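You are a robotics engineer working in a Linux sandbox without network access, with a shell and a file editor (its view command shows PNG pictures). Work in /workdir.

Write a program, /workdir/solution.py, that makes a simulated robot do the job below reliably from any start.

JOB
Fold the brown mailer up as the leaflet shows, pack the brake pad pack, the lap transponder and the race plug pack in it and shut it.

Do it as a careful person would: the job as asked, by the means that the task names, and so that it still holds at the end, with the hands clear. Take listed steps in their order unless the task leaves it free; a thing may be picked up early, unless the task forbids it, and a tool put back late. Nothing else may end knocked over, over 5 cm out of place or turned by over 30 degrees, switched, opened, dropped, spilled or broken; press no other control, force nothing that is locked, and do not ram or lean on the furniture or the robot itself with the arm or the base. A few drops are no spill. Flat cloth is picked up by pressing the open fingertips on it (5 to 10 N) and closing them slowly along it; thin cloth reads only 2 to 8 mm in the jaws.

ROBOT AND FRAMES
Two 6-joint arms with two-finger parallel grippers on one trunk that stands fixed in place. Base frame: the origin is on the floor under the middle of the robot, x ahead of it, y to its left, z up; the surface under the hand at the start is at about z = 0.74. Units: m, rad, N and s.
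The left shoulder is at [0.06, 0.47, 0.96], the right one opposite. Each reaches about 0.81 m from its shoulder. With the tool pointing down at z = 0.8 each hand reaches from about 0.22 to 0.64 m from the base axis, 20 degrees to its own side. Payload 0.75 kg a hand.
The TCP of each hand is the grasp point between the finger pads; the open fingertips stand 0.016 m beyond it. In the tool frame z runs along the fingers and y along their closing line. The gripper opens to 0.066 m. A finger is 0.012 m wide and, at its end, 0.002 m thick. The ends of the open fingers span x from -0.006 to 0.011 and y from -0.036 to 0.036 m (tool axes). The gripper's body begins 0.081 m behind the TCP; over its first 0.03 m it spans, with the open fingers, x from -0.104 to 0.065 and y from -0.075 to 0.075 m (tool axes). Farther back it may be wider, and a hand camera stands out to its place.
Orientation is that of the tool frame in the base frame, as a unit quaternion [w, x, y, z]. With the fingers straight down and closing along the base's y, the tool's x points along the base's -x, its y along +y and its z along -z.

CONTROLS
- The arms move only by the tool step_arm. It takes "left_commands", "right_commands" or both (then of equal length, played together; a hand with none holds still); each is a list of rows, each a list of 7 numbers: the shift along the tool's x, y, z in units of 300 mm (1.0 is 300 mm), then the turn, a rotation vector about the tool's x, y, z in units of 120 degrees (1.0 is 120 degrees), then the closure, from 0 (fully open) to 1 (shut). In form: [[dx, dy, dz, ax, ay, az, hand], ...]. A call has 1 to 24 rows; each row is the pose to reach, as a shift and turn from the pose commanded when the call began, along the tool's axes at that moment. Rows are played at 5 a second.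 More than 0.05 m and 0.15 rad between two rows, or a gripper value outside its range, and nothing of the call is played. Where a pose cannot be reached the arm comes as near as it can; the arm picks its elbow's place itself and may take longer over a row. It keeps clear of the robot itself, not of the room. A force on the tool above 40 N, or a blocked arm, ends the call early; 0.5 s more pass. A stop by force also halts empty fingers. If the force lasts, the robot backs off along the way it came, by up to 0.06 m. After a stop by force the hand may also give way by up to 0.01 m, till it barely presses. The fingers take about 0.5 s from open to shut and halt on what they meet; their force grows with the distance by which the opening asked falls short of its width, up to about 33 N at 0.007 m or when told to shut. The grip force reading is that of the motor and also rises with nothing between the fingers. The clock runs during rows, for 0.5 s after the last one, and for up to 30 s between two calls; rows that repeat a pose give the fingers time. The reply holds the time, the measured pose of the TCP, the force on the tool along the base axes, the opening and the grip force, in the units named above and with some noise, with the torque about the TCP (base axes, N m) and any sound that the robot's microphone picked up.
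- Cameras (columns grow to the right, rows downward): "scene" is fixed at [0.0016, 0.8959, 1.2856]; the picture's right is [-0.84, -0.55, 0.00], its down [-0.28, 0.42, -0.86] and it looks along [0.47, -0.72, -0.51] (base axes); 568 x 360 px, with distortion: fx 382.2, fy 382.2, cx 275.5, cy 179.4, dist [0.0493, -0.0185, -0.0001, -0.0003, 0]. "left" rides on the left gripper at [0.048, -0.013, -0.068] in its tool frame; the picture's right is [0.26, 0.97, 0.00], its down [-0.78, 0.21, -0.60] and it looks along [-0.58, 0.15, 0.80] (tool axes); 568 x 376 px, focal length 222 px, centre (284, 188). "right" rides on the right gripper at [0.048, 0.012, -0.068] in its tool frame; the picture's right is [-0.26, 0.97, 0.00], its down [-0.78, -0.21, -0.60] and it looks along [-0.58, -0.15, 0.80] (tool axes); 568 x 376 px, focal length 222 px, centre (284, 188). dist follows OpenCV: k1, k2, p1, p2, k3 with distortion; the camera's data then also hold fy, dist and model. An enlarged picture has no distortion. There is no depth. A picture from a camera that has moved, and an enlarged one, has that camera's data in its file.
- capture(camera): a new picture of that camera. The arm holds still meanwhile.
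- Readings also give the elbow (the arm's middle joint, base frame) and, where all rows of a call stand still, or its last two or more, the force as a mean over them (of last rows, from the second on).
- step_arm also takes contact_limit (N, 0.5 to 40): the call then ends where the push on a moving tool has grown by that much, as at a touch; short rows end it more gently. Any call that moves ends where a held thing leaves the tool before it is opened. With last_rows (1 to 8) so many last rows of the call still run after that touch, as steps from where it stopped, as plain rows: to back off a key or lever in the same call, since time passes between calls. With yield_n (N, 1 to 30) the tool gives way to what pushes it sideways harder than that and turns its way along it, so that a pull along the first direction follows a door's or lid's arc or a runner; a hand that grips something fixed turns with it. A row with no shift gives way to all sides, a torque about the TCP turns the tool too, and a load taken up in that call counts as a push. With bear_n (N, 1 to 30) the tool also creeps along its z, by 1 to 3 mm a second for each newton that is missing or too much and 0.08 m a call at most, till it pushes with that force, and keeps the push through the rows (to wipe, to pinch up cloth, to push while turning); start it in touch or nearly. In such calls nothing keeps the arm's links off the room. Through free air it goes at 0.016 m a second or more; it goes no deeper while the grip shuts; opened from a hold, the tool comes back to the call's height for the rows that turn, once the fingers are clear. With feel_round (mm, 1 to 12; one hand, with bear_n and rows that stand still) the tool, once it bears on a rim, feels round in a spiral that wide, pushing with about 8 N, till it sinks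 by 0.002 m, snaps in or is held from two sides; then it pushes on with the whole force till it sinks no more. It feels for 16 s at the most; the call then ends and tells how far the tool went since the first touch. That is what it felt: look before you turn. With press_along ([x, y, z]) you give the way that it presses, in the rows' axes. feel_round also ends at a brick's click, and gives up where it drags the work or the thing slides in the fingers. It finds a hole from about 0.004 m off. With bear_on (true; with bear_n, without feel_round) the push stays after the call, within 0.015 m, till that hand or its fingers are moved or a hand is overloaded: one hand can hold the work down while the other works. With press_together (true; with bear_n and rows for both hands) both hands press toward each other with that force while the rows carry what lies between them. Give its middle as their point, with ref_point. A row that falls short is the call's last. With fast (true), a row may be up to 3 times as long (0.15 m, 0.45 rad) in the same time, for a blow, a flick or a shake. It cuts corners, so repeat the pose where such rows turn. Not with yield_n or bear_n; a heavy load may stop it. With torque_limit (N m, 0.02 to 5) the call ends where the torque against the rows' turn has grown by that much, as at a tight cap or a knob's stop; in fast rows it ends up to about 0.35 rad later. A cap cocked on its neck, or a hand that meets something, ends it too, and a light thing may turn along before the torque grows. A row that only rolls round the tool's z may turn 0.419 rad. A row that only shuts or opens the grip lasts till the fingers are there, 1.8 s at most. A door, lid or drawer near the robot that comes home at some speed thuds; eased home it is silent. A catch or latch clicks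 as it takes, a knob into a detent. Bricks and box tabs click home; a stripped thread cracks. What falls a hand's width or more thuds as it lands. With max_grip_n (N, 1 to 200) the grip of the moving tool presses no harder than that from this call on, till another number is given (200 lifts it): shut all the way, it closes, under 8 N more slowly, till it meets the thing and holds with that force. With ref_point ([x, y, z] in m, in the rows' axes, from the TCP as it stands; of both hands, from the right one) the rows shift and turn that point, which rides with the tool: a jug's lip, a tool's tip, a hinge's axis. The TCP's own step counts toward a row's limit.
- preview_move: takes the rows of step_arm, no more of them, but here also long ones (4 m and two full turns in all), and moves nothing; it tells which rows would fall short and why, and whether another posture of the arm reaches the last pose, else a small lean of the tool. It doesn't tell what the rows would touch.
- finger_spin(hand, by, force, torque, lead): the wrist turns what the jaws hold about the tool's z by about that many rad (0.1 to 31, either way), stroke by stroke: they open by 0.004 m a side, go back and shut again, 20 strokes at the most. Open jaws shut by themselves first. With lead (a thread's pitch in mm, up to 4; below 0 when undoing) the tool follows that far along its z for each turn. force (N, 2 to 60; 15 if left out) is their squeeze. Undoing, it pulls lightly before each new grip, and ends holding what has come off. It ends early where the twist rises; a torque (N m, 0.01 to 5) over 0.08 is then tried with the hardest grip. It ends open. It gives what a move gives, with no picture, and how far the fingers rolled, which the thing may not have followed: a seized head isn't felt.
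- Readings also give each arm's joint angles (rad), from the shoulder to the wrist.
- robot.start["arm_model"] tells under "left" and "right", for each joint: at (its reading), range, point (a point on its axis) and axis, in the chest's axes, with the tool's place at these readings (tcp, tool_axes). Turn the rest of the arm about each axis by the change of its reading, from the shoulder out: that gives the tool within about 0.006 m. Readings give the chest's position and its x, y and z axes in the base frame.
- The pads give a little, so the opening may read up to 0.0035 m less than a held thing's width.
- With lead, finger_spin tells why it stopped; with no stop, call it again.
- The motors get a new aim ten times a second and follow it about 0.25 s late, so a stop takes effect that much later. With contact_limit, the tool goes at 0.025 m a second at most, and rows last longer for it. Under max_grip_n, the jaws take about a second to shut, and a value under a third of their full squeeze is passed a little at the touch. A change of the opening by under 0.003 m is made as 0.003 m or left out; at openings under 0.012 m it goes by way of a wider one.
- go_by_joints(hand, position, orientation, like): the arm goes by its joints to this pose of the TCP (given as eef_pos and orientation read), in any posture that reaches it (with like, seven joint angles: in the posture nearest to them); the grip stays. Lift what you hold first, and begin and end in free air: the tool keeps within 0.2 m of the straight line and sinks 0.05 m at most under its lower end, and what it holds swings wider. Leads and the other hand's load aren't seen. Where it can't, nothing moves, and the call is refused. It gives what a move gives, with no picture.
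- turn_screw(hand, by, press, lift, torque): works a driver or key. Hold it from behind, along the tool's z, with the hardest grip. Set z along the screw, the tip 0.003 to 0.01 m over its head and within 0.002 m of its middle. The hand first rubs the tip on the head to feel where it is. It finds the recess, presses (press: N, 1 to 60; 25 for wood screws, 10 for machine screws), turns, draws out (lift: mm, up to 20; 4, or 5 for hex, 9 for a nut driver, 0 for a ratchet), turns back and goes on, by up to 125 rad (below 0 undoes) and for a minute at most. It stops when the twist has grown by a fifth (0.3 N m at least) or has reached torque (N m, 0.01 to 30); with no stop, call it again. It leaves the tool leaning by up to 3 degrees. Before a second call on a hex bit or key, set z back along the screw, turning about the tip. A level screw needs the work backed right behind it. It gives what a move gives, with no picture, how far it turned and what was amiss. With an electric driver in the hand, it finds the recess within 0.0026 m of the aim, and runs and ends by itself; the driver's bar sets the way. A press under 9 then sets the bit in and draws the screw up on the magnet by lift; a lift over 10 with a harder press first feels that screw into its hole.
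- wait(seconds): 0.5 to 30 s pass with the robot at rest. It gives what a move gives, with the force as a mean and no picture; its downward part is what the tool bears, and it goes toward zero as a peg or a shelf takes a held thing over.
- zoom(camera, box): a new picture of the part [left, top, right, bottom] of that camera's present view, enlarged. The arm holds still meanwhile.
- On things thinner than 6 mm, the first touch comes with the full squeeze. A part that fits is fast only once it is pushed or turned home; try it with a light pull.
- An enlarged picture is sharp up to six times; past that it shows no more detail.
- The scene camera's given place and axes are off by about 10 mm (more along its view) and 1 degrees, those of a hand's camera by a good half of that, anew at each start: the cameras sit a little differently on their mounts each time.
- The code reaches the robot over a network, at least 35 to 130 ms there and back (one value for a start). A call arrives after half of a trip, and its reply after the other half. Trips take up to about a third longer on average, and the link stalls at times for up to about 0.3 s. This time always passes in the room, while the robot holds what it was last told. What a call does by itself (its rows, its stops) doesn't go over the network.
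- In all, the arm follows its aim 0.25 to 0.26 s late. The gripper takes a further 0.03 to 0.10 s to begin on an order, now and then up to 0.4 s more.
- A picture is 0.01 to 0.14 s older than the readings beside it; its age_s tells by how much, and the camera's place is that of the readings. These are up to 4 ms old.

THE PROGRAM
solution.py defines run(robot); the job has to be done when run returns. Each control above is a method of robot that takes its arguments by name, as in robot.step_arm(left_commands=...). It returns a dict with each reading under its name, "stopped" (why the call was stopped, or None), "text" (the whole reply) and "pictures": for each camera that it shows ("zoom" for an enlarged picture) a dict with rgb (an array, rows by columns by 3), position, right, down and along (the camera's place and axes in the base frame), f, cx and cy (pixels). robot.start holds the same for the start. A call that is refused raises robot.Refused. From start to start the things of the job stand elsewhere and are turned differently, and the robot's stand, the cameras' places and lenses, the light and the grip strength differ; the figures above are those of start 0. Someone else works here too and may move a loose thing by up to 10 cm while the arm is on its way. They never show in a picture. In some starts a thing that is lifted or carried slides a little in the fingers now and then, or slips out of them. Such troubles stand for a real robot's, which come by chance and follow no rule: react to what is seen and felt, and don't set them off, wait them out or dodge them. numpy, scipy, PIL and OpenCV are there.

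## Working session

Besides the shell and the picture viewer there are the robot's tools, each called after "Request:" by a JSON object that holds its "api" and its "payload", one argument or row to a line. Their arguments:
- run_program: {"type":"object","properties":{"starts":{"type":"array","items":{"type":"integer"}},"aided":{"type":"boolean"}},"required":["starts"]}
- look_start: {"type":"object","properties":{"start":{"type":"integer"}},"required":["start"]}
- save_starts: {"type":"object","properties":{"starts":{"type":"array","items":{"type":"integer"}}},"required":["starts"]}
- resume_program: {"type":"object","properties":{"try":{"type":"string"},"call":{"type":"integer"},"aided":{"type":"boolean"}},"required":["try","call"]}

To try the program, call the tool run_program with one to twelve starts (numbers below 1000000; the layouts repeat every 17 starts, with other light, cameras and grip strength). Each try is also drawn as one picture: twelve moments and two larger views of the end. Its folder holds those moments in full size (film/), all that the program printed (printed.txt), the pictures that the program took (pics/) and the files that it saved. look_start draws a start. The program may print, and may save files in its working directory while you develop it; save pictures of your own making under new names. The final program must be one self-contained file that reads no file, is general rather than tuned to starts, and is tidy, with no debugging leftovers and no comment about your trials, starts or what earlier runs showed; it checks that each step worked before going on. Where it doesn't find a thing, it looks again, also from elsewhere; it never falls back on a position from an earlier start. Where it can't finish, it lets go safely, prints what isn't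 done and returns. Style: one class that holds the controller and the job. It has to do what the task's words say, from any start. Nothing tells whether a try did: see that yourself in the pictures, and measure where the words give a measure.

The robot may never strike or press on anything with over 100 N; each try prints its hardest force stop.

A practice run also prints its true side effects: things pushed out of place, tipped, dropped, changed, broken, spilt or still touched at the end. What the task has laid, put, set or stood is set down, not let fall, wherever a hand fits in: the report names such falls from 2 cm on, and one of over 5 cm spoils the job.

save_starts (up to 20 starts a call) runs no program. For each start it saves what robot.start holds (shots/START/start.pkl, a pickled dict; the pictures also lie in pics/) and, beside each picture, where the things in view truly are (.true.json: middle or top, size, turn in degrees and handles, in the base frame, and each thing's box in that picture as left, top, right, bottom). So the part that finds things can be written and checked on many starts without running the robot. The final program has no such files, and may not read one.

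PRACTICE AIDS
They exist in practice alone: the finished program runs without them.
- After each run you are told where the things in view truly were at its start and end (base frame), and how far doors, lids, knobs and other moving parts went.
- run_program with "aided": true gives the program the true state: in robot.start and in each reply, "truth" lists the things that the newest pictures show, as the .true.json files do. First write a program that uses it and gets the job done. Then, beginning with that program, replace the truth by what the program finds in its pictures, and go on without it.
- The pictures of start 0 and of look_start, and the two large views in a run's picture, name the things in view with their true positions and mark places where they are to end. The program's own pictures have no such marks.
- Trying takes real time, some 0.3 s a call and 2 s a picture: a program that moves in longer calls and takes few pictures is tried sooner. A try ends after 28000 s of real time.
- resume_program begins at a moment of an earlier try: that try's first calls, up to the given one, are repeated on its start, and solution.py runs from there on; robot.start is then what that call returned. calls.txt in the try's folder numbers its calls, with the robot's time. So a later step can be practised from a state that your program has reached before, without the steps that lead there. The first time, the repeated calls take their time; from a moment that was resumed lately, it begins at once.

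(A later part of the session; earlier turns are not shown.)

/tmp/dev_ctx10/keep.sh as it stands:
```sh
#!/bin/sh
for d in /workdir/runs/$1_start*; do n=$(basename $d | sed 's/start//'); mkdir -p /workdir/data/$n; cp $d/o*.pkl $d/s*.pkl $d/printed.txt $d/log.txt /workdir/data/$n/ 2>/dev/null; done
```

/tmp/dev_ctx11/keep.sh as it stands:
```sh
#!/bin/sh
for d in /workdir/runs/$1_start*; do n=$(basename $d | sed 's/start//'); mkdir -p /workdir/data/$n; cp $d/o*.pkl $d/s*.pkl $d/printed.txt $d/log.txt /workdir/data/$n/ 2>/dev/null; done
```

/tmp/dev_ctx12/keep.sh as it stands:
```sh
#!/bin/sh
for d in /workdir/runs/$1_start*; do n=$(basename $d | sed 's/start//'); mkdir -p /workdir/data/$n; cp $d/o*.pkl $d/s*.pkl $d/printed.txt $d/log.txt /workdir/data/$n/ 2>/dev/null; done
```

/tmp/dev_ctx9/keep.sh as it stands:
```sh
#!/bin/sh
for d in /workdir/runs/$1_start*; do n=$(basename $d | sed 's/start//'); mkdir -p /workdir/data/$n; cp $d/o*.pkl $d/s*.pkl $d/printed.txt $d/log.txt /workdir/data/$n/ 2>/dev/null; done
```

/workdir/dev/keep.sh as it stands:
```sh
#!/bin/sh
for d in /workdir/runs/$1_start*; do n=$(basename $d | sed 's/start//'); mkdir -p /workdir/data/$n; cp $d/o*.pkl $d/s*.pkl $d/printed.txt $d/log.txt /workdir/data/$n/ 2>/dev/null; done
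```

```bash
cd /workdir && sh dev/keep.sh 079; cut -c1-220 data/079_4002/log.txt | tail -60; ls data/079_4002 | tr '\n' ' ' | tail -c 600; cat /tmp/q.py
```

```text
survey 0.96 208/0.15 206/0.21 229/0.28 231/0.15 192/0.31 183/0.11 217/0.22 213/0.18 219/0.25 206/0.20 159/0.18 139/0.19 305/0.12 57/0.11 54/0.11
place [ 0.0004  0.0004 -0.0047] {'brake': array([0.495, 0.3  , 0.171]), 'lap t': array([ 0.444, -0.449,  2.968]), 'race ': array([ 0.23 , -0.436,  1.354])}
[ready t=80 #70] l [-150.   -7.  139.]/[0. 0. 0.] r [150.  -5. 139.]/[0. 0. 0.]
[obs t=90 #75] q0.99 moved [0. 0. 0.] back=-0 | l [ 5. 92.  5.]/[ 0.7 -0.  -1. ] r [  9. -78.  62.]/[-0.9  0.2  1.8]
[raised t=108 #83] l [ 6. 92.  5.]/[ 1.7 -0.2 -0.8] r [  2. -32. 106.]/[ 0.4 -0.  -3.7]
[obs t=111 #88] q1.00 moved [ 1. -2.  1.] back=16 | l [ 6. 92.  5.]/[ 1.5 -0.1 -1.1] r [  2. -78.  46.]/[ 0.4 -0.1 -2.4]
[under t=118 #91] l [-27.  21.  29.]/[3.6 3.6 5.2] r [ 21. -70.  48.]/[-0.8 -0.1  0.8]
[obs t=120 #95] q0.96 moved [ 2. -0.  1.] front=46 | l [-28.  16.   6.]/[ 1.8 -1.  -0.2] r [ 23. -58.  45.]/[0.6 1.4 0.5]
[72 t=130 #97] l [-29.  15.   6.]/[ 1.9 -1.  -0.3] r [ 18. -43.  54.]/[-3.8 -4.  -1.7]
[obs t=136 #103] q0.94 moved [ 1.  0. -0.] front=36 | l [-29.  39.   5.]/[-0.2  0.5 -0.4] r [ 21. -66.  32.]/[-1.2  1.3  0.8]
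[front over t=153 #106] l [-29.  40.   5.]/[-0.1  1.3 -0.7] r [26. -8. 32.]/[0.3 0.1 1.9]
[obs t=159 #112] q0.98 moved [ 1. -1.  0.] front=86 back=15 LFE=-15 RFE=-14 | l [-28.  40.   5.]/[ 0.1  1.3 -0.6]
[obs t=171 #119] q0.95 moved [ 1. -0.  0.] back=14 | l [-151.  141.  101.]/[-1.1  0.8  1. ] r [ -5. -12.   4.]/[-0.5  1.2 -1. ]
[72 t=187 #122] l [-110.   53.  126.]/[-1.9 -0.3 -4. ] r [ -5. -13.   4.]/[-0.5  1.2 -1. ]
[obs t=198 #130] q0.93 moved [ 0. -0.  0.] back=33 | l [-169.  154.   80.]/[-1.2 -1.2 -3.5] r [189.  16.   5.]/[ 0.4  1.3 -0.2]
[back over t=220 #134] l [ 3. -3. 39.]/[ 13.2 -13.5   8.7] r [189.  16.   5.]/[ 0.5  1.5 -0.3]
[obs t=232 #142] q0.97 moved [-1.  1.  0.] front=83 back=84 lid=11 LBE=-5(-13) RBE=-6 | 
[obs t=238 #147] q0.98 moved [ 0. -1.  0.] LBE=-9(-13) RBE=-12 | l [-157.    1.    5.]/[ 1.   0.6 -0.2]
[right front ear over t=257 #151] l [-157.    0.    5.]/[ 1.   0.8 -0.2] r [ 52. -37.  17.]/[-2.7 -2.   0.8]
[obs t=264 #157] q0.98 moved [ 0. -0. -0.] front=78 LBE=-13 RFE=94 | l [-157.    0.    5.]/[ 1.   0.8 -0.3] r [197. -46. 164.]/[ 1.9 -1.  -5.8]
[right back ear over t=287 #162] l [-157.    0.    5.]/[ 1.5  0.8 -0. ] r [54. 38. 16.]/[-0.1  1.9  2. ]
[obs t=295 #168] q0.98 moved [-0. -0. -0.] back=77 RBE=94 | l [-157.    0.    5.]/[1.5 0.9 0. ] r [198. -46. 164.]/[ 2.5 -1.2 -5.6]
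[obs t=306 #175] q0.98 moved [ 0.  0. -0.] front=88 | l [-158.    0.    5.]/[1.5 0.9 0. ]
[obs t=318 #182] q0.98 moved [0. 0. 0.] back=85 | l [-157.   -0.    5.]/[1.7 0.9 0. ]
[obs t=327 #189] q0.99 moved [0. 1. 0.]  | r [158.   2.   5.]/[ 0.1  1.7 -0.4]
[left front ear over t=346 #193] l [-53. -38.  16.]/[ 1.8 -3.6  1.5] r [158.   2.   5.]/[-0.1  2.  -0.4]
[obs t=353 #199] q0.99 moved [-0.  0.  0.] front=81 LFE=96 | l [-198.  -46.  163.]/[-2.8 -1.1 -6.6] r [158.   2.   5.]/[-0.2  2.  -0.5]
[left back ear over t=376 #204] l [-54.  39.  16.]/[-0.4  2.2  1.2] r [158.   2.   5.]/[-0.5  2.2 -0.5]
[obs t=384 #210] q0.99 moved [-0.  0.  0.] back=77 LBE=95 | l [-198.  -47.  163.]/[-2.9 -2.2 -6.7] r [158.   1.   5.]/[-0.4  2.1 -0.5]
[obs t=396 #217] q0.99 moved [ 0.  0. -0.] front=87 | r [158.   1.   5.]/[-0.4  2.1 -0.5]
[obs t=407 #224] q0.99 moved [-0.  0. -0.] back=86 | r [158.   1.   5.]/[-0.4  2.1 -0.5]
[obs t=420 #231] q0.93 moved [ 0.  0. -0.]  | l [-31.  -3.   4.]/[ 0.3  0.6 -1. ]
[raised t=440 #238] l [-29.  -3.   4.]/[ 1.9  0.6 -0.8] r [165.  -9.  48.]/[ 3.  -0.4 -3.4]
[obs t=444 #244] q0.94 moved [ 0. -2. -0.] RI=11 | l [-29.  -3.   4.]/[ 1.9  0.6 -0.9] r [189.  -8.  43.]/[-0.9  0.4 -1.1]
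   end height 12.3
[under t=449 #245] l [-31.  -3.   4.]/[ 1.9  0.6 -0.9] r [177.  -7.  25.]/[-3.  -1.1  0. ]
[48 t=455 #247] l [-31.  -3.   4.]/[ 2.   0.6 -0.9] r [122.  -5. 112.]/[0.4 1.  0.7]
[obs t=458 #252] q0.92 moved [ 0. -0. -0.] RO=21 RI=11 | l [-31.  -3.   4.]/[ 2.   0.6 -0.9] r [211.  -6.  42.]/[-0.4 -0.4 -1.5]
[over t=472 #255] l [-31.  -3.   4.]/[ 2.   0.7 -0.9] r [50. -5. 69.]/[ 0.4  0.5 -1.7]
[obs t=479 #261] q0.79 moved [ 1. -1. -0.] RT=65(58) RI=26(35) | r [51. -6. 68.]/[ 0.6  0.3 -2.1]
[eased t=491 #264] r [75. -6. 26.]/[ 0.2 -0.  -2.4]
   pinch #265 r [82.5 -7.  28.5]/[-3.  -1.   0.5] g18.1 F[-10.   6.  -3.]
   freed #266 r [85.9 -7.4 27.5]/[ 0.4 -1.4 -0.5] g13.9 F[-7.  5.  4.]
   rocked #267 r [82.3 -8.4 26.6]/[-3.2 -2.4 -1.4] g12.1 F[10. -6.  6.]
   pinch #269 r [85.7 -6.5 26.7]/[ 0.2 -0.5 -1.3] g8.6 F[-10.   7.   1.]
   rocked #270 r [84.  -8.  25.9]/[-1.5 -2.  -2.1] g12.6 F[10. -7.  6.] heard
   sounds 1 ['click', 'click']
[obs t=511 #276] q0.92 moved [ 1.  2. -1.] RBE=96(90) RO=81(90) RT=84(81) RI=96(98) | 
Traceback (most recent call last):
  File "solution.py", line 2129, in work
    step()
    ~~~~^^
  File "solution.py", line 2101, in fold_sides
    self.fold_side(hand)
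    ~~~~~~~~~~~~~~^^^^^^
  File "solution.py", line 1893, in fold_side
    raise Stuck("the %s side wall did not lock" % hand)
<run_path>.Stuck: the right side wall did not lock

Stopped: the right side wall did not lock. Not done: the side walls; packing the brake pad pack; packing the lap transponder; packing the race plug pack; the lid's wings; shutting the lid.
 o020.pkl o023.pkl o032.pkl o069.pkl o075.pkl o088.pkl o095.pkl o103.pkl o112.pkl o119.pkl o130.pkl o142.pkl o147.pkl o157.pkl o168.pkl o175.pkl o182.pkl o189.pkl o199.pkl o210.pkl o217.pkl o224.pkl o231.pkl o244.pkl o252.pkl o261.pkl o276.pkl printed.txt s103.pkl s106.pkl s112.pkl s119.pkl s122.pkl s130.pkl s134.pkl s142.pkl s147.pkl s151.pkl s157.pkl s162.pkl s168.pkl s175.pkl s182.pkl s189.pkl s193.pkl s199.pkl s204.pkl s210.pkl s217.pkl s224.pkl s231.pkl s238.pkl s244.pkl s245.pkl s247.pkl s252.pkl s255.pkl s261.pkl s264.pkl s276.pkl s70.pkl s75.pkl s83.pkl s88.pkl s91.pkl s95.pkl s97.pkl import pickle,sys,numpy as np
np.set_printoptions(precision=1,suppress=True,linewidth=200)
def rz(a):
    c,s=np.cos(a),np.sin(a); return np.array([[c,-s,0],[s,c,0],[0,0,1.]])
for f in sys.argv[1:]:
    d=pickle.load(open(f,'rb')); T=d['truth']; m=T.get('brown mailer')
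    print(f,d['label'],sorted(d['locked']))
    if m:
        R=rz(np.radians(m['yaw'])); 
        for n,t in T.items():
            if n in('brake pad pack','lap transponder','race plug pack'):
                print('   ',n,(np.array(t['centre'])-m['centre'])@R*1000,round(t['yaw']-m['yaw']),t['tilt'])
        print('   ',{n:round(t['now']) for n,t in T.items() if 'now' in t})
```

```bash
cd /workdir && for f in data/07[1-9]_*/log.txt data/06[5-9]_*/log.txt; do grep -A1 "   sounds" $f | grep -v "^--" | paste - - | sed "s|^|$(basename $(dirname $f)) |" | cut -c1-170; done | grep "O=" | tail -110
```

```text
072_1019    sounds 0 ['click', 'click']	[obs t=532 #294] q0.92 moved [ 2.  2. -1.] RFE=97(90) RBE=96(90) RO=89 | 
072_1019    sounds 0 ['click', 'click']	[obs t=642 #348] q0.93 moved [ 3. -1.  1.] LBE=98(90) LO=91 LT=86(81) LI=95(98) | 
072_2042    sounds 0 ['click', 'click']	[obs t=550 #300] q0.96 moved [ 5.  2. -1.] RO=89 | 
072_2042    sounds 0 ['click', 'click']	[obs t=661 #355] q0.95 moved [ 2. -4.  1.] LO=89 LT=84(80) | 
072_2043    sounds 1 ['click', 'click']	[obs t=501 #279] q0.95 moved [ 0.  3. -1.] RFE=96(90) RBE=96(90) RO=88 | 
072_2043    sounds 0 ['click', 'click']	[obs t=592 #327] q0.94 moved [ 1. -3.  1.] LBE=99(90) LO=90 | 
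072_2044    sounds 0 ['click', 'click']	[obs t=525 #287] q0.95 moved [ 2.  4. -1.] RO=89 RT=77(80) | 
072_2044    sounds 0 ['click', 'click']	[obs t=619 #335] q0.95 moved [ 3. -2.  1.] LO=89 LT=87(81) LI=96(99) | 
072_2045    sounds 0 ['click', 'click']	[obs t=467 #251] q0.95 moved [ 1.  2. -1.] RBE=98(90) RO=90 | 
072_2045    sounds 0 ['click', 'click']	[obs t=578 #306] q0.95 moved [ 2. -1.  1.] LFE=95(90) LBE=95(90) LO=89 | 
072_2046    sounds 0 ['click', 'click']	[obs t=488 #264] q0.96 moved [ 1.  3. -1.] RFE=95(90) RBE=97(90) RO=88 | 
072_2046    sounds 0 ['click', 'click']	[obs t=595 #316] q0.96 moved [ 1. -2.  1.] LBE=95(90) LO=88 LT=74(80) | 
072_2047    sounds 0 ['click', 'click']	[obs t=499 #265] q0.95 moved [ 2.  2. -1.] RBE=98(90) RO=90 | 
072_2047    sounds 0 ['click', 'click']	[obs t=607 #318] q0.94 moved [ 3. -2.  2.] LBE=96(90) LO=88 LT=75(81) | 
072_2048    sounds 0 ['click', 'click']	[obs t=504 #281] q0.95 moved [ 1.  2. -1.] RFE=99(90) RBE=97(90) RO=87(90) | 
072_2048    sounds 0 ['click', 'click']	[obs t=612 #336] q0.94 moved [ 4. -2.  1.] LFE=97(90) LBE=96(90) LO=90 | 
076_3009    sounds 0 ['click', 'click']	[obs t=564 #313] q0.95 moved [ 1.  2. -1.] RFE=96(90) RO=89 RT=77(80) | 
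076_3009    sounds 0 ['click', 'click']	[obs t=672 #367] q0.95 moved [ 1. -4.  2.] LFE=97(90) LO=88 | 
076_3010    sounds 0 ['click', 'click']	[obs t=514 #282] q0.95 moved [ 1.  2. -1.] RBE=95(90) RO=89 RT=76(81) | 
076_3010    sounds 0 ['click', 'click']	[obs t=606 #331] q0.96 moved [ 2. -4.  1.] LO=88 LT=78(86) LI=99(93) | 
076_3011    sounds 0 ['click', 'click']	[obs t=554 #297] q0.96 moved [ 2.  3. -1.] RO=89 RT=75(80) | 
076_3011    sounds 0 ['click', 'click']	[obs t=666 #353] q0.95 moved [ 2. -2.  1.] LFE=96(90) LBE=97(90) LO=88 | 
076_3012    sounds 0 ['click', 'click']	[obs t=503 #280] q0.97 moved [ 3.  1. -1.] RO=89 RT=75(80) | 
076_3012    sounds 0 ['click', 'click']	[obs t=609 #334] q0.95 moved [ 2. -3.  2.] LO=97(90) | 
076_3013    sounds 0 ['click', 'click']	[obs t=528 #293] q0.97 moved [ 3.  3. -1.] RO=89 | 
076_3013    sounds 0 ['click', 'click']	[obs t=636 #347] q0.95 moved [ 3. -2.  2.] LO=89 LT=85(80) | 
076_3014    sounds 0 ['click', 'click']	[obs t=454 #249] q0.96 moved [ 2.  3. -1.] RO=89 RT=76(80) | 
076_3014    sounds 0 ['click', 'click']	[obs t=562 #305] q0.96 moved [ 1. -4.  1.] LFE=95(90) LO=88 | 
076_3015    sounds 0 ['click', 'click']	[obs t=486 #264] q0.99 moved [-1.  3. -2.] RO=89 | 
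076_3015    sounds 0 ['click', 'click']	[obs t=580 #313] q0.97 moved [ 1. -2.  1.] LO=88 | 
076_3016    sounds 0 ['click', 'click']	[obs t=509 #283] q0.96 moved [ 1.  2. -1.] RFE=96(90) RO=89 RT=76(80) | 
076_3016    sounds 0 ['click', 'click']	[obs t=600 #329] q0.96 moved [ 3. -1.  2.] LBE=97(90) LO=88 | 
077_3017    sounds 0 ['click', 'click']	[obs t=503 #279] q0.97 moved [ 3.  4. -1.] RFE=95(90) RO=87(90) | 
077_3017    sounds 0 ['click', 'click']	[obs t=607 #331] q0.97 moved [ 3. -1.  1.] LBE=96(90) LO=90 | 
077_3018    sounds 0 ['click', 'click']	[obs t=516 #277] q0.98 moved [ 4.  3. -2.] RFE=95(90) RO=88 | 
077_3018    sounds 0 ['click', 'click']	[obs t=629 #333] q0.96 moved [ 2. -4.  1.] LO=88 | 
077_3019    sounds 0 ['click', 'click']	[obs t=541 #300] q0.97 moved [ 2.  3. -1.] RO=89 | 
077_3019    sounds 0 ['click', 'click']	[obs t=650 #354] q0.96 moved [ 3. -2.  1.] LO=88 | 
077_3020    sounds 0 ['click', 'click']	[obs t=528 #287] q0.97 moved [ 1.  3. -1.] RBE=95(90) RO=88 RT=75(80) | 
077_3020    sounds 0 ['click', 'click']	[obs t=623 #335] q0.94 moved [ 2. -3.  1.] front=87 LO=88 | 
077_3021    sounds 0 ['click', 'click']	[obs t=498 #274] q0.95 moved [-0.  2. -1.] RFE=96(90) RBE=96(90) RO=88 | 
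077_3021    sounds 0 ['click', 'click']	[obs t=606 #328] q0.93 moved [ 1. -2.  1.] LFE=96(90) LO=90 LT=85(81) LI=95(98) | 
077_3022    sounds 0 ['click', 'click']	[obs t=528 #293] q0.96 moved [ 2.  3. -1.] RO=89 RT=74(80) | 
077_3022    sounds 0 ['click', 'click']	[obs t=633 #346] q0.92 moved [ 2. -1.  1.] LFE=96(90) LBE=95(90) LO=89 | 
077_3023    sounds 0 ['click', 'click']	[obs t=527 #278] q0.96 moved [ 3.  3. -1.] RBE=95(90) RO=89 RT=76(80) | 
077_3023    sounds 0 ['click', 'click']	[obs t=636 #330] q0.95 moved [ 1. -1.  1.] LFE=95(90) LO=89 | 
077_3024    sounds 0 ['click', 'click']	[obs t=494 #263] q0.94 moved [ 3.  4. -1.] RO=89 | 
077_3024    sounds 0 ['click', 'click']	[obs t=603 #317] q0.94 moved [ 2. -2.  1.] LO=88 LT=76(81) | 
077_3025    sounds 0 ['click', 'click']	[obs t=526 #285] q0.95 moved [ 1.  3. -1.] RBE=99(90) RO=89 | 
077_3025    sounds 0 ['click', 'click']	[obs t=619 #331] q0.94 moved [ 1. -2.  1.] LFE=95(90) LO=90 LT=85(81) LI=95(98) | 
079_4002    sounds 1 ['click', 'click']	[obs t=511 #276] q0.92 moved [ 1.  2. -1.] RBE=96(90) RO=81(90) RT=84(81) RI=96(98) | 
065_102    sounds 0 ['click', 'click']	[obs t=551 #305] q0.97 moved [ 3.  3. -1.] RO=89 RT=75(81) | 
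065_102    sounds 0 ['click', 'click']	[obs t=657 #358] q0.96 moved [ 1. -4.  1.] LFE=97(90) LO=92(90) LT=89(82) LI=94(98) | 
065_107    sounds 0 ['click', 'click']	[obs t=463 #256] q0.95 moved [ 2.  2. -2.] RFE=97(90) RBE=97 RO=90 | 
065_107    sounds 0 ['click', 'click']	[obs t=554 #303] q0.94 moved [ 3. -3.  1.] LFE=97(90) LO=90 | 
065_108    sounds 0 ['click', 'click']	[obs t=474 #259] q0.97 moved [ 3.  2. -1.] RFE=96(90) RO=90 | 
065_108    sounds 0 ['click', 'click']	[obs t=581 #313] q0.96 moved [ 1. -3.  2.] LO=90 LT=76(83) | 
065_110    sounds 0 ['click', 'click']	[obs t=492 #278] q0.96 moved [ 3.  3. -1.] RO=88 | 
065_110    sounds 0 ['click', 'click']	[obs t=599 #333] q0.92 moved [ 3. -2.  1.] LFE=97(90) LBE=98(90) LO=90 LT=84(81) LI=96(98) | 
065_113    sounds 0 ['click', 'click']	[obs t=492 #273] q0.96 moved [ 4.  3. -1.] RBE=97(90) RO=89 | 
065_113    sounds 0 ['click', 'click']	[obs t=598 #328] q0.98 moved [ 2. -4.  1.] LFE=97(90) LO=89 | 
065_114    sounds 0 ['click', 'click']	[obs t=480 #275] q0.96 moved [ 0.  5. -1.] RFE=97(90) RO=88 | 
065_114    sounds 0 ['click', 'click']	[obs t=586 #330] q0.93 moved [ 2. -1.  2.] LFE=97(90) LBE=97(90) LO=98(90) | 
065_116    sounds 0 ['click', 'click']	[obs t=532 #302] q0.96 moved [ 2.  3. -1.] RFE=95(90) RO=90 | 
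065_116    sounds 0 ['click', 'click']	[obs t=625 #350] q0.95 moved [ 1. -3.  1.] LFE=95(90) LO=90 | 
065_117    sounds 0 ['click', 'click']	[obs t=492 #263] q0.96 moved [ 4.  3. -2.] RBE=96(90) RO=89 RT=77(79) | 
065_117    sounds 0 ['click', 'click']	[obs t=601 #318] q0.96 moved [ 2. -3.  1.] LFE=95(90) LO=89 | 
069_204    sounds 1 ['click', 'click']	[obs t=580 #324] q0.98 moved [-0.  3. -1.] RBE=95(90) RO=88 RT=75(81) | 
069_204    sounds 1 ['click', 'click']	[obs t=693 #380] q0.96 moved [-0. -2.  2.] LFE=95(90) LBE=97(90) LO=88 | 
069_205    sounds 0 ['click', 'click']	[obs t=534 #282] q0.97 moved [ 2.  3. -1.] RO=88 RT=76(80) | 
069_205    sounds 0 ['click', 'click']	[obs t=644 #337] q0.98 moved [ 1. -4.  2.] LBE=95(90) LO=88 | 
069_206    sounds 0 ['click', 'click']	[obs t=559 #309] q0.97 moved [ 3.  3. -1.] RO=88 RT=76(80) | 
069_206    sounds 0 ['click', 'click']	[obs t=664 #361] q0.96 moved [ 2. -2.  2.] LBE=95(90) LO=87(90) | 
069_207    sounds 0 ['click', 'click']	[obs t=499 #273] q0.98 moved [ 2.  2. -1.] RO=90 | 
069_207    sounds 0 ['click', 'click']	[obs t=605 #326] q0.96 moved [ 2. -0.  1.] LFE=96(90) LBE=96(90) LO=91 LT=86(80) LI=95(99) | 
069_208    sounds 0 ['click', 'click']	[obs t=547 #298] q0.96 moved [ 2.  2. -2.] RO=88 RT=75(80) | 
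069_208    sounds 0 ['click', 'click']	[obs t=642 #346] q0.95 moved [ 4. -1.  1.] LO=88 LT=83(80) | 
069_209    sounds 0 ['click', 'click']	[obs t=461 #248] q0.97 moved [ 2.  3. -1.] RO=89 RT=75(80) | 
069_209    sounds 0 ['click', 'click']	[obs t=570 #304] q0.96 moved [ 3. -1.  1.] LBE=96(90) LO=89 LT=84(81) LI=96 | 
069_210    sounds 0 ['click', 'click']	[obs t=488 #264] q0.97 moved [ 1.  2. -1.] RO=89 RT=76(81) | 
069_210    sounds 0 ['click', 'click']	[obs t=582 #313] q0.96 moved [ 2. -2.  1.] LFE=96(90) LO=96(90) LT=83(81) | 
069_211    sounds 0 ['click', 'click']	[obs t=519 #280] q0.97 moved [ 2.  3. -1.] front=85 RO=88 | 
069_211    sounds 0 ['click', 'click']	[obs t=629 #334] q0.96 moved [ 1. -1.  2.] LO=88 LT=75(80) | 
069_212    sounds 0 ['click', 'click']	[obs t=504 #276] q0.98 moved [ 4.  1. -1.] RO=89 RT=74(80) | 
069_212    sounds 0 ['click', 'click']	[obs t=609 #328] q0.97 moved [ 1. -4.  2.] LO=89 LT=77(80) | 
```

```bash
cd /workdir && F=dev/old/final_078.py; grep -n "raise Stuck\|self.until(" $F | cut -c1-170; sed -n 1596,1767p $F
```

```text
428:                raise Stuck("the %s arm cannot reach %s" % (hand, np.round(tip, 3)))
462:        raise Stuck("a move was stopped again and again")
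496:            raise Stuck("an arm fell short of its pose")
511:                    raise Stuck("the %s hand ran into something" % h)
563:            raise Stuck("the %s arm cannot reach %s" % (hand, np.round(tip, 3)))
576:            raise Stuck("the %s hand ran into something" % hand)
957:        raise Stuck("the mailer does not look as it should")
988:        raise Stuck("the flat mailer was not found")
1083:        raise Stuck("the mailer lies out of reach")
1113:        raise Stuck("the mailer could not be slid into place")
1135:            raise Stuck("the step '%s' did not work" % step.__name__.replace("_", " "))
1217:        raise Stuck("the %s hand did not get hold of the mailer" % hand)
1380:        raise Stuck("the %s was not found" % name)
1491:                raise Stuck("the %s could not be picked up" % name)
1508:        raise Stuck("the %s slipped again and again" % name)
1524:        raise Stuck("the things could not be set aside")
1544:        raise Stuck("there is no room for the %s" % name)
1597:        self.until(lambda: self.in_box(name), self.carry, name, self.put_in)
1616:            raise Stuck("the front edge did not come up")
1762:            self.until(lambda: self.angles["%s %s ear" % (hand, wall)] > 82, self.fold_ear, hand, wall, angle)
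1764:            self.until(lambda: self.angles[wall] > 82.5, self.right_wall, hand, wall)
1849:        self.until(lambda: self.angles[hand + " outer"] > 12, self.start_side, hand)
1854:            raise Stuck("the %s side wall did not lock" % hand)
1857:        self.until(lambda: self.lies_at(BOX_PLACE, (0.013, 0.022, 0.09)), self.drag_box, hand)
1928:        self.until(lambda: min(map(self.angles.get, WINGS)) > 36, self.start_wings)
1929:        self.until(lambda: min(map(self.angles.get, WINGS)) > 88.5, self.squeeze_wings)
2018:        self.until(lambda: self.angles["tuck"] > 45, self.fold_tuck, "right")
2019:        self.until(lambda: self.angles["lid"] > 22, self.bend_lid, "right")
2020:        self.until(self.is_shut, self.tuck_in, "right")
2023:            raise Stuck("the lid has come open again")
2041:        raise Stuck("the blank did not stay in its place")
2045:        self.until(lambda: self.angles["front"] > 78, self.fold_front, hand)
2046:        self.until(lambda: self.angles["back"] > 76, self.fold_back, OTHER[hand])
    def pack(self, name):
        self.until(lambda: self.in_box(name), self.carry, name, self.put_in)
        self.observe()

    # ---------------------------------------------------------------- front and back walls

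    def start_front(self, hand):
        """Lifts the blank's front edge, gets a finger under it and breaks the front crease over that finger."""
        other, front = OTHER[hand], self.towards(hand, 0, -1, 0)
        lifter, holder = self.tool(hand, 0, 7, 0), self.tool(other, 39, 0, 0)
        self.play(**{other: self.line(other, self.spot(other, 15, 92, 60), holder, 0.03),
                     hand: self.line(hand, self.spot(hand, 10, -78, 60), lifter, FULL_OPEN)})
        self.base = "back"
        self.hold(other, (0, 92, CARD), holder, 0.03, "back")
        for angle, force in ((42, 11), (46, 13), (50, 14), (50, 15)):
            if self.angles["back"] > 11.5:
                break
            self.raise_edge(hand, "front", (0, -103.7), (0, 1), lifter, "back", angle, 15, force)
            self.observe("back")
        if self.angles["back"] < 7:
            raise Stuck("the front edge did not come up")
        axes, point = self.tool(hand, 0, 23, 0), (22, -104)
        under = self.against(hand, "front", point, axes, FULL_OPEN, front) - 0.002 * UP
        self.follow(hand, dict(tip=under + 0.012 * front + 0.008 * UP, axes=axes, speed=0.06), dict(tip=under, speed=0.03))
        self.lift_off(other, 45)
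        bend = np.degrees(np.arcsin(min(self.local(under + self.toe(axes, FULL_OPEN, front))[2] / 48, 0.8)))
        holder = self.tool(other, 41, 0, 0)
        floor = self.spot(other, 34, 17, CARD) - self.toe(holder, 0.036)
        self.follow(other, dict(tip=floor + 0.045 * UP, axes=holder, gap=0.036), dict(tip=floor + 0.018 * UP, speed=0.07))
        self.base = "floor"
        self.angles["front"] = bend
        first = (bend, (22, -101), (0, 23, 0), FULL_OPEN, 4)
        bent, push = self.against(hand, "front", first[1], axes, FULL_OPEN, front), self.facing(hand, "front", (0, 1, 4))
        ramp = np.linspace(0.1, 1, 10)
        self.play(**{hand: [(under + (bent - under) * s, axes, 0.0, push * s) for s in ramp],
                     other: [(floor + 0.018 * UP * max(1 - 1.5 * s, 0), holder, self.closure[other], -UP * 28 * s)
                             for s in ramp]})
        self.observe("front")
        high = (72, (22, -100), (18, 20, 0), FULL_OPEN, 3)
        self.braced(hand, self.sweep(hand, "front", "front", [first, high], front, 4), 28)
        self.wait(5)
        self.braced(hand, self.sweep(hand, "front", "front", [high, (32, (22, -101), (12, 21, 0), FULL_OPEN, 0)], front, 7))
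        self.angles["front"] = 38
        self.lift_off(other, 15)

    def fold_front(self, hand):
        """Folds the front wall far enough over that it springs back to upright."""
        other, front = OTHER[hand], self.towards(hand, 0, -1, 0)
        if self.angles["front"] < 22:
            self.start_front(hand)
        self.hold(other, (33, 39, CARD), self.tool(other, 33, 0, 0), 0.025, "front", height=15)
        point, now = (22, -100), self.angles["front"]
        if now > 22:
            stops = [(32, (22, -101), (12, 21, 0), FULL_OPEN, 0), (70, point, (16, 25, 2), 0.06, 4),
                     (100, point, (16, 31, 12), 0.04, 4.5), (125, point, (16, 35, 18), 0.028, 5),
                     (152, point, (16, 38, 23), 0.018, 5)]
            first = int(now > 60)
            rows = self.sweep(hand, "front", "front", [(now - 6, *stops[first][1:4], 0)] + stops[first + 1:4], front)
            if np.linalg.norm(rows[0][0] - self.goal[hand][0]) > 0.04:
                self.come(hand, rows[0], (0, -8, 60), (0, -8, 12))
            self.braced(hand, rows)
            self.braced(hand, self.sweep(hand, "front", "front", stops[3:], front, 2), 21)
            self.wait(6)
            back = [(*stop[:4], stop[4] * share) for stop, share in zip(stops[:0:-1], (1, 0.7, 0.2, 0))]
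            self.braced(hand, self.sweep(hand, "front", "front", back, front, 7), 21)
            self.angles.update({"front": 87, "left front ear": -12, "right front ear": -12})
        self.move(hand, self.goal[hand][0] + self.towards(hand, 0.02, 0, 0.05))
        self.park(hand)
        self.observe("front", "back", "left front ear", "right front ear")
        self.lift_off(other, 80)
        self.park(other)

    def start_back(self, hand):
        """Raises the back wall part of the way, with a finger under a wing and the lid as a lever."""
        other, wing, point, finger = OTHER[hand], hand + " wing", (113, 180), self.towards(hand, 1, 1, 0)
        holder = self.tool(other, 28, 0, 0)
        self.play(**{hand: self.line(hand, self.spot(hand, 150, 140, 100), self.tool(hand, 30, 0, 45), FULL_OPEN),
                     other: self.line(other, self.spot(other, 20, -10, 90), holder, 0.02)})
        self.hold(other, (0, -13, CARD), holder, 0.02, "back")
        now = max(self.angles["back"] - 3, 2)
        stops = [(now, point, (43, 0, 90), FULL_OPEN, 0), (now + 9, point, (43, 0, 85), FULL_OPEN, 1),
                 (max(now + 10, 35), point, (46, 0, 60), FULL_OPEN, 1.5), (76, point, (52, 0, 15), FULL_OPEN, 1.5)]
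        rows = self.sweep(hand, wing, "back", stops, finger, 3)
        rows = [(np.maximum(tip, [-1, -1, TABLE + 0.002 - self.toe(axes, FULL_OPEN)[2]]), axes, *rest)
                for tip, axes, *rest in rows]
        self.come(hand, rows[0], (32, 0, 35), (26, 0, 3), speed=0.04)
        self.braced(hand, rows)
        self.wait(5)
        self.braced(hand, self.sweep(hand, wing, "back", [stops[-1], (25, point, (46, 0, 60), FULL_OPEN, 0)], finger))
        self.angles["back"] = 33
        self.move(hand, self.goal[hand][0] + self.towards(hand, 0.075, 0, 0.015))
        self.lift_off(other, 75)

    def fold_back(self, hand):
        """Folds the back wall far enough over that it springs back to upright."""
        other, high, above, angle = OTHER[hand], (55, 0, 0), (22, 0, 0), 151
        if self.angles["back"] < 22:
            self.start_back(hand)
        holder = self.tool(other, 32, 0, 0)
        self.move(other, self.spot(other, 190, 15, 65), holder, 0.06)
        self.hold(other, (193, 15, CARD), holder, 0.06, "back")
        now = self.angles["back"]
        if now > 22:
            for slant in (8, 14, 20, 26):
                point = 58, 232 + slant / 4
                lever = [(now - 4, point, (53, slant, 0), 0, 0), (now + 8, point, (53, slant - 2, 0), 0, 0.7),
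                         (max(now + 10, 76), (58, 232), high, 0, 1), (120, (50, 230), (45, -10, 0), 0, 1),
                         (140, (30, 224), above, 0, 1)]
                rows = self.sweep(hand, "tuck", "back", lever, step=4)
                if self.joints_for(hand, rows[0][0] + [0.003, 0, 0], rows[0][1], ELBOW_UP) is not None:
                    break
            slide = [(140, (30, 210), above, 0, 1), (angle - 6, (20, 150), above, 0, 2.5), (angle - 1, (10, 120), above, 0, 4)]
            press = [(angle - 1, (10, 112), above, 0, 4), (angle, (10, 106), above, 0, 7)]
            self.come(hand, rows[0], (85, 0, 25), (30, 0, 5))
            self.braced(hand, rows + self.sweep(hand, "lid", "back", slide) + self.sweep(hand, "back", "back", press))
            self.wait(6)
            self.braced(hand, self.sweep(hand, "lid", "back", slide[::-1]) + self.sweep(hand, "tuck", "back", lever[:1:-1]))
            self.angles.update(back=87, lid=5)
            self.move(hand, self.goal[hand][0] + self.towards(hand, 0.1, 0, 0.01))
        self.lift_off(other, 60)
        self.park(*HANDS)
        self.observe("back", "lid", "front")

    # ---------------------------------------------------------------- ears and side walls

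    def fold_ear(self, hand, wall, angle):
        """Pushes an ear in, low down, where the push does not lean its wall."""
        name, (sign, heights, slants) = "%s %s ear" % (hand, wall), EAR_PUSH[wall]
        points, now = [(121, sign * (54 + height)) for height in heights], self.angles[name]
        stops = [(now - 13, points[0], slants[0], 0, 0), (now + 8, points[0], slants[0], 0, 1.5),
                 (90, points[1], slants[1], 0, 1.7), (angle, points[2], slants[2], 0, 2)]
        if wall == "back":
            self.hop(hand, ASIDE, slants[0])
        rows = self.sweep(hand, name, name, stops, step=6)
        self.come(hand, rows[0], (70, 0, 65), (30, 0, 15))
        self.braced(hand, rows)
        self.wait(6)
        self.braced(hand, self.sweep(hand, name, name, [stops[-1], (76, points[1], slants[1], 0, 0)], step=8))
        self.angles[name] = 92
        self.follow(hand, dict(tip=self.goal[hand][0] + self.towards(hand, 0.06, 0, 0.04)),
                    dict(tip=self.spot(hand, *ASIDE), gap=FULL_OPEN))
        self.hop(hand, *PARK)
        self.observe(name, wall)

    def right_wall(self, hand, wall):
        """Pushes the front or back wall upright again."""
        now = self.angles[wall]
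        if wall == "front":
            rows = self.sweep(hand, wall, wall, [(now - 16, (55, -97), (25, 5, 0), 0, 0), (92, (55, -97), (25, 5, 0), 0, 1)])
            self.come(hand, rows[0], (30, 0, 50))
        else:
            stops = [(now - 9, (112, 176), (55, 0, 0), 0, 0), (88.5 - 0.55 * self.angles["lid"], (112, 176), (55, 0, 0), 0, 0.3)]
            rows = self.sweep(hand, hand + " wing", wall, stops, step=2)
            self.come(hand, rows[0], (70, -40, 20), (45, 0, 10))
        self.braced(hand, rows + rows[-1:] + rows[::-2])
        self.angles[wall] = 86
        self.move(hand, self.goal[hand][0] + self.towards(hand, 0.06, 0, 0.06 if wall == "front" else 0.01))
        self.park(hand)
        self.observe(wall)

    def fold_ears(self, hand):
        other = OTHER[hand]
        holder = self.tool(other, 32, 0, 0)
        self.move(other, self.spot(other, 175, 0, 70), holder, 0.06)
        self.hold(other, (162, 0, CARD), holder, 0.06)
        for wall, angle in (("front", 156), ("back", 158)):
            self.until(lambda: self.angles["%s %s ear" % (hand, wall)] > 82, self.fold_ear, hand, wall, angle)
        for wall in ("front", "back"):
            self.until(lambda: self.angles[wall] > 82.5, self.right_wall, hand, wall)
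        self.lift_off(other, 60)
        self.park(other)
```

```bash
cd /workdir && F=dev/old/final_078.py; sed -n 1873,2030p $F; sed -n 1200,1262p $F
```

```text
    def start_wings(self):
        """Breaks each wing's crease with a pinch, while the other hand holds the box by the other wing."""
        grips = {hand: (hand + " wing", (92, 172), 27) for hand in HANDS}
        self.play(**{hand: self.line(hand, self.spot(hand, 160, 20, 180), self.tool(hand, 27, 4, 0)) for hand in HANDS})
        self.take(grips)
        self.bend(grips, dict(zip(WINGS, (0, 100))))
        self.wait(4)
        self.bend(grips, dict(zip(WINGS, (25, 42))))
        self.bend(grips, dict(zip(WINGS, (100, 42))))
        self.wait(4)
        self.bend(grips, dict.fromkeys(WINGS, 48))
        self.leave(*HANDS)
        self.observe(*WINGS, "lid")

    def squeeze_wings(self):
        """Squeezes the wings far over towards the lid.

        Both hands slide in at once, so that their pushes on the box cancel, and they open wide before they
        draw back, so that neither drags it along.
        """
        front, gaps, over = self.towards("right", 0, -1, 0), list(map(self.wing_gap, WINGS)), {}
        stops = [(angle, (u, 176), (58, 4, 0), gap, force)
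                 for angle, u, gap, force in ((32, 112, 0.035, 0), (50, 112, 0.04, 1), (65, 112, 0.05, 2), (90, 112, 0.052, 3),
                                              (110, 112, 0.048, 3), (135, 112, 0.031, 2), (145, 120, 0.03, 1))]
        for hand, wing in zip(HANDS, WINGS):
            over[hand] = self.sweep(hand, wing, wing, stops, front)
        self.play(**{hand: self.route(hand, [dict(tip=tip - 0.05 * axes[:, 2] + 0.025 * UP, axes=axes, gap=0.035),
                                             dict(tip=tip - 0.03 * axes[:, 2]), dict(tip=tip, speed=0.07)])
                     for hand, ((tip, axes, *_), *_) in over.items()})
        self.play(**over)
        self.straddle_lid(gaps)
        self.wait(6)
        self.straddle_lid([FULL_OPEN] * 2, 4)
        self.angles.update(dict.fromkeys(WINGS, 90))
        self.leave(*HANDS, gap=FULL_OPEN, back=0.1)
        self.park(*HANDS)
        self.observe(*WINGS, "lid")

    def wing_gap(self, wing):
        """The opening to squeeze a wing with: narrower each time that it has sprung back too far, and wide once it is square."""
        short = 90 - self.angles[wing]
        if short < -1:
            return 0.026
        if short < 20:
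            self.wing_gaps[wing] = max(self.wing_gaps[wing] - 0.0005 * (short + 3), 0.0125)
        return self.wing_gaps[wing]

    def straddle_lid(self, gaps, clear=0):
        """Sets the openings of both hands while their rear fingers stay this far behind the lid."""
        self.play(**{hand: self.route(hand, [dict(tip=self.on(hand, "lid", (42, 176, 500 * gap - clear)), gap=gap, speed=0.03),
                                             dict(), dict()]) for hand, gap in zip(HANDS, gaps)})

    def fold_wings(self):
        """Folds the wings at least square; one that stands out would catch on top of its side wall."""
        self.centre_box("right")
        self.until(lambda: min(map(self.angles.get, WINGS)) > 36, self.start_wings)
        self.until(lambda: min(map(self.angles.get, WINGS)) > 88.5, self.squeeze_wings)

    def roof(self, hand, stops):
        """Rows with one fingertip on the lid and one on the tuck.

        A stop is the two angles, the first finger's distance off the lid, the second one's from the tuck's
        crease, and the forces on lid and tuck.
        """
        rows = []
        for first, last in zip(stops[:1] + stops, stops):
            count = int(np.abs(np.subtract(first, last)) @ [1 / 2.5, 1 / 6, 0.3, 0, 0, 0]) + 2
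            for lid, tuck, off, reach, on_lid, on_tuck in np.linspace(first, last, count)[1:]:
                self.angles.update(lid=lid, tuck=tuck)
                a, b = self.on(hand, "lid", (8, 190, -off)), self.on(hand, "tuck", (8, 217.3 + reach, 0))
                span = self.local(a) - self.local(b)
                axes = self.tool(hand, 22, np.degrees(np.arctan2(span[2], span[1])), 0)
                rows.append(((a + b) / 2 - 0.005 * axes[:, 0], axes, max(1 - np.linalg.norm(a - b) / FULL_OPEN, 0),
                             self.facing(hand, "tuck", (0, 0, on_tuck)) + self.facing(hand, "lid", (0, 0, on_lid))))
        return rows

    def hold_box(self, hand):
        """Sees to it that a hand presses on top of its side wall. If it was shoved off, a wing may have caught."""
        if self.pins(hand):
            return
        if self.push[hand] is not None:
            self.free_box(hand)
            if self.angles["lid"] < 18:
                self.squeeze_wings()
            self.move(OTHER[hand], self.spot(OTHER[hand], 50, -25, 215))
        self.hop(hand, (200, -10, 130), (25, -5, 180))
        self.hold(hand, (90.8, -22, 61), self.tool(hand, 38, 0, 180), 0.044, "lid", "tuck", force=22)

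    def free_box(self, hand):
        self.lift_off(hand, 30)
        self.park(OTHER[hand])
        self.move(hand, self.spot(hand, 200, -10, 130))
        self.hop(hand, *PARK)
        self.observe("lid")

    def fold_tuck(self, hand):
        """Breaks the tuck flap's crease with a pinch."""
        self.hold_box(OTHER[hand])
        grips = {hand: ("tuck", (30, 231), 18)}
        self.move(hand, self.spot(hand, 120, 10, 245))
        self.take(grips)
        self.bend(grips, dict(tuck=105, lid=-16))
        self.wait(4)
        self.bend(grips, dict(tuck=55, lid=5))
        self.leave(hand)
        self.move(hand, self.spot(hand, 50, -25, 215), gap=FULL_OPEN)
        self.observe("lid", "tuck")

    def bend_lid(self, hand):
        """Breaks the lid's crease from behind, which leads the wings in between the side walls."""
        self.hold_box(OTHER[hand])
        now = self.angles["lid"]
        *stops, eased = [(angle, (12, 203), (32, -6, 0), 0, force)
                         for angle, force in ((now - 6, 0), (now + 8, 2), (36, 2.5), (49, 2.8), (62, 3), (24, 0))]
        self.come(hand, self.sweep(hand, "lid", "lid", stops[:1])[0], (0, 0, 65))
        for leg in (stops[:3], stops[2:4], stops[3:]):
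            self.braced(hand, self.sweep(hand, "lid", "lid", leg, step=3), 22)
            if not self.pins(OTHER[hand]):
                break
        self.wait(2)
        self.braced(hand, self.sweep(hand, "lid", "lid", [leg[-1], eased]), 22)
        self.angles["lid"] = 32
        self.above_lid(hand)

    def above_lid(self, hand):
        self.follow(hand, dict(), dict(tip=np.r_[self.goal[hand][0][:2], TABLE + 0.185]),
                    dict(tip=self.spot(hand, 30, -15, 190), axes=self.tool(hand, 22, -14, 0), gap=FULL_OPEN))
        self.observe("lid", "tuck")

    def tuck_in(self, hand):
        """Steers the tuck flap in behind the front wall with one finger while the other presses the lid down."""
        self.hold_box(OTHER[hand])
        lid, tuck = self.angles["lid"], self.angles["tuck"]
        stops = [(lid, min(tuck, 75) - 10, 6, 39, 0, 0), (38, 70, 5, 39, 0, 1.5), (41, 90, 5, 39, 0, 2), (44, 116, 4, 39, 0, 3),
                 (50, 114, 0, 39, 0.5, 2.8), (62, 110, 0, 39, 2, 2.3), (70, 102, 0, 30, 4, 1.5), (78, 90, 0, 19, 4, 0),
                 (80, 20, 0, 22, 4, 0), (91, -15, 0, 22, 6, 0)]
        self.come(hand, self.roof(hand, stops[:1])[0], (0, 5, 35))
        self.angles["back"] = 89
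        self.braced(hand, self.roof(hand, stops[:6]), 22)
        self.braced(hand, self.roof(hand, stops[5:]), 22)
        self.wait(4)
        self.angles.update(lid=90, tuck=90)
        self.above_lid(hand)

    def shut(self):
        self.until(lambda: self.angles["tuck"] > 45, self.fold_tuck, "right")
        self.until(lambda: self.angles["lid"] > 22, self.bend_lid, "right")
        self.until(self.is_shut, self.tuck_in, "right")
        self.free_box("left")
        if not self.is_shut():
            raise Stuck("the lid has come open again")

    def is_shut(self):
        """Under a lid that lies this low, a tuck that is bent this far can only be inside the front wall."""
        return self.angles["back"] + self.angles["lid"] > 175 and self.angles["tuck"] > 55

    # ---------------------------------------------------------------- the job

            for *angles, u, v, inward, back, spin, gap, force in np.linspace(first, last, count + 1)[1:]:
                self.angles.update(zip(creases, angles))
                axes = self.tool(hand, inward, back, spin)
                rows.append((self.against(hand, panel, (u, v), axes, gap, finger), axes, 1 - gap / FULL_OPEN,
                             self.facing(hand, panel, (0, 0, force))))
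        return rows

    def hold(self, hand, place, axes, gap, *creases, force=HOLD, height=25):
        """Pins the card to the table with the fingertips, and looks whether they have come down at that place on it."""
        for _ in range(3):
            tip = self.spot(hand, *place) - self.toe(axes, gap)
            self.follow(hand, dict(tip=tip + UP * height / 1000, axes=axes, gap=gap), dict(tip=tip + UP * 0.006, speed=0.08),
                        dict(tip=tip, speed=0.03), *(dict(push=-UP * force * s) for s in (0.3, 0.6, 1, 1)))
            self.observe(*creases)
            if np.linalg.norm(self.spot(hand, *place) - self.toe(axes, gap) - self.tip(hand)[0]) < ASTRAY:
                return
            self.lift_off(hand, height)
        raise Stuck("the %s hand did not get hold of the mailer" % hand)

    def pins(self, hand):
        return self.push[hand] is not None and np.linalg.norm(self.tip(hand)[0] - self.goal[hand][0]) < ASTRAY

    def lift_off(self, hand, height=25):
        self.follow(hand, dict(), dict(), dict(tip=self.goal[hand][0] + UP * height / 1000, speed=0.08))

    def braced(self, hand, rows, force=HOLD):
        """Runs the rows of one hand while the other pins the card and takes up their push."""
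        other = OTHER[hand]
        pushes = [-UP * force - (0 if row[3] is None else row[3] * [0.9, 0.9, 0]) for row in rows]
        self.play(**{hand: rows, other: [(*self.goal[other], self.closure[other], push) for push in pushes]})

    def come(self, hand, row, *offsets, speed=0.06):
        """Approaches the pose of a row by way of these offsets from it."""
        tip, axes, closure, _ = row
        gap = FULL_OPEN * (1 - closure)
        stops = [dict(tip=tip + self.towards(hand, *offset) / 1000, axes=axes, gap=gap) for offset in offsets]
        self.follow(hand, *stops, dict(tip=tip, speed=speed))

    def raise_edge(self, hand, panel, edge, way, axes, crease, angle, rest, force):
        """Leans a fingertip against the cut edge of a flat panel and carries that edge up by friction."""
        along, now = self.towards(hand, *way, 0), self.angles[crease]
        point = (*edge, -np.clip(self.local(self.on(hand, panel, (*edge, 0)))[2], 0, 4))
        touch = self.on(hand, panel, point) - self.toe(axes, FULL_OPEN, -along)
        clear, down = touch - along * 0.008, -6 * UP * (point[2] > -4)
        self.follow(hand, dict(tip=clear + UP * 0.025, axes=axes, gap=FULL_OPEN), dict(tip=clear + UP * 0.005, speed=0.07))
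        self.settle(hand)
        self.follow(hand, dict(tip=clear, speed=0.025), dict(push=down), dict(tip=touch, speed=0.015, push=down))
        self.braced(hand, self.route(hand, [dict(push=along * force * s + down) for s in (0.25, 0.5, 0.75, 1, 1)]))
        shift, rows, push = (self.tip(hand)[0] - touch) * [1, 1, 0], [], np.r_[way, 0] * force
        for to, step in ((now + 0.6, 0.3), (now + 2, 0.7), (now + 5, 1.5), (angle, 2.5)):
            rows += self.swing(hand, panel, point, {crease: to}, axes, FULL_OPEN, -along, push, step)
        self.braced(hand, [(row[0] + shift, *row[1:]) for row in rows])
        self.wait(3)
        rows = self.swing(hand, panel, point, {crease: rest}, axes, FULL_OPEN, -along, push, 4)
        self.braced(hand, [(row[0] + shift, *row[1:3], row[3] * s) for row, s in zip(rows, np.linspace(0.8, 0, len(rows)))])
        self.move(hand, self.goal[hand][0] - self.facing(hand, panel, (*way, 0)) * 0.012, speed=0.04)

    def pinched(self, hand, panel, point, slant):
        """The row in which the fingers pinch a panel at a point, slanting in from its far outer side."""
        along = self.facing(hand, panel, (-np.sin(np.radians(slant)), -np.cos(np.radians(slant)), 0))
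        across = self.facing(hand, panel, (0, 0, SIDE[hand]))
        return self.on(hand, panel, (*point, CARD / 2)), np.c_[np.cross(across, along), across, along], 1.0, None
```

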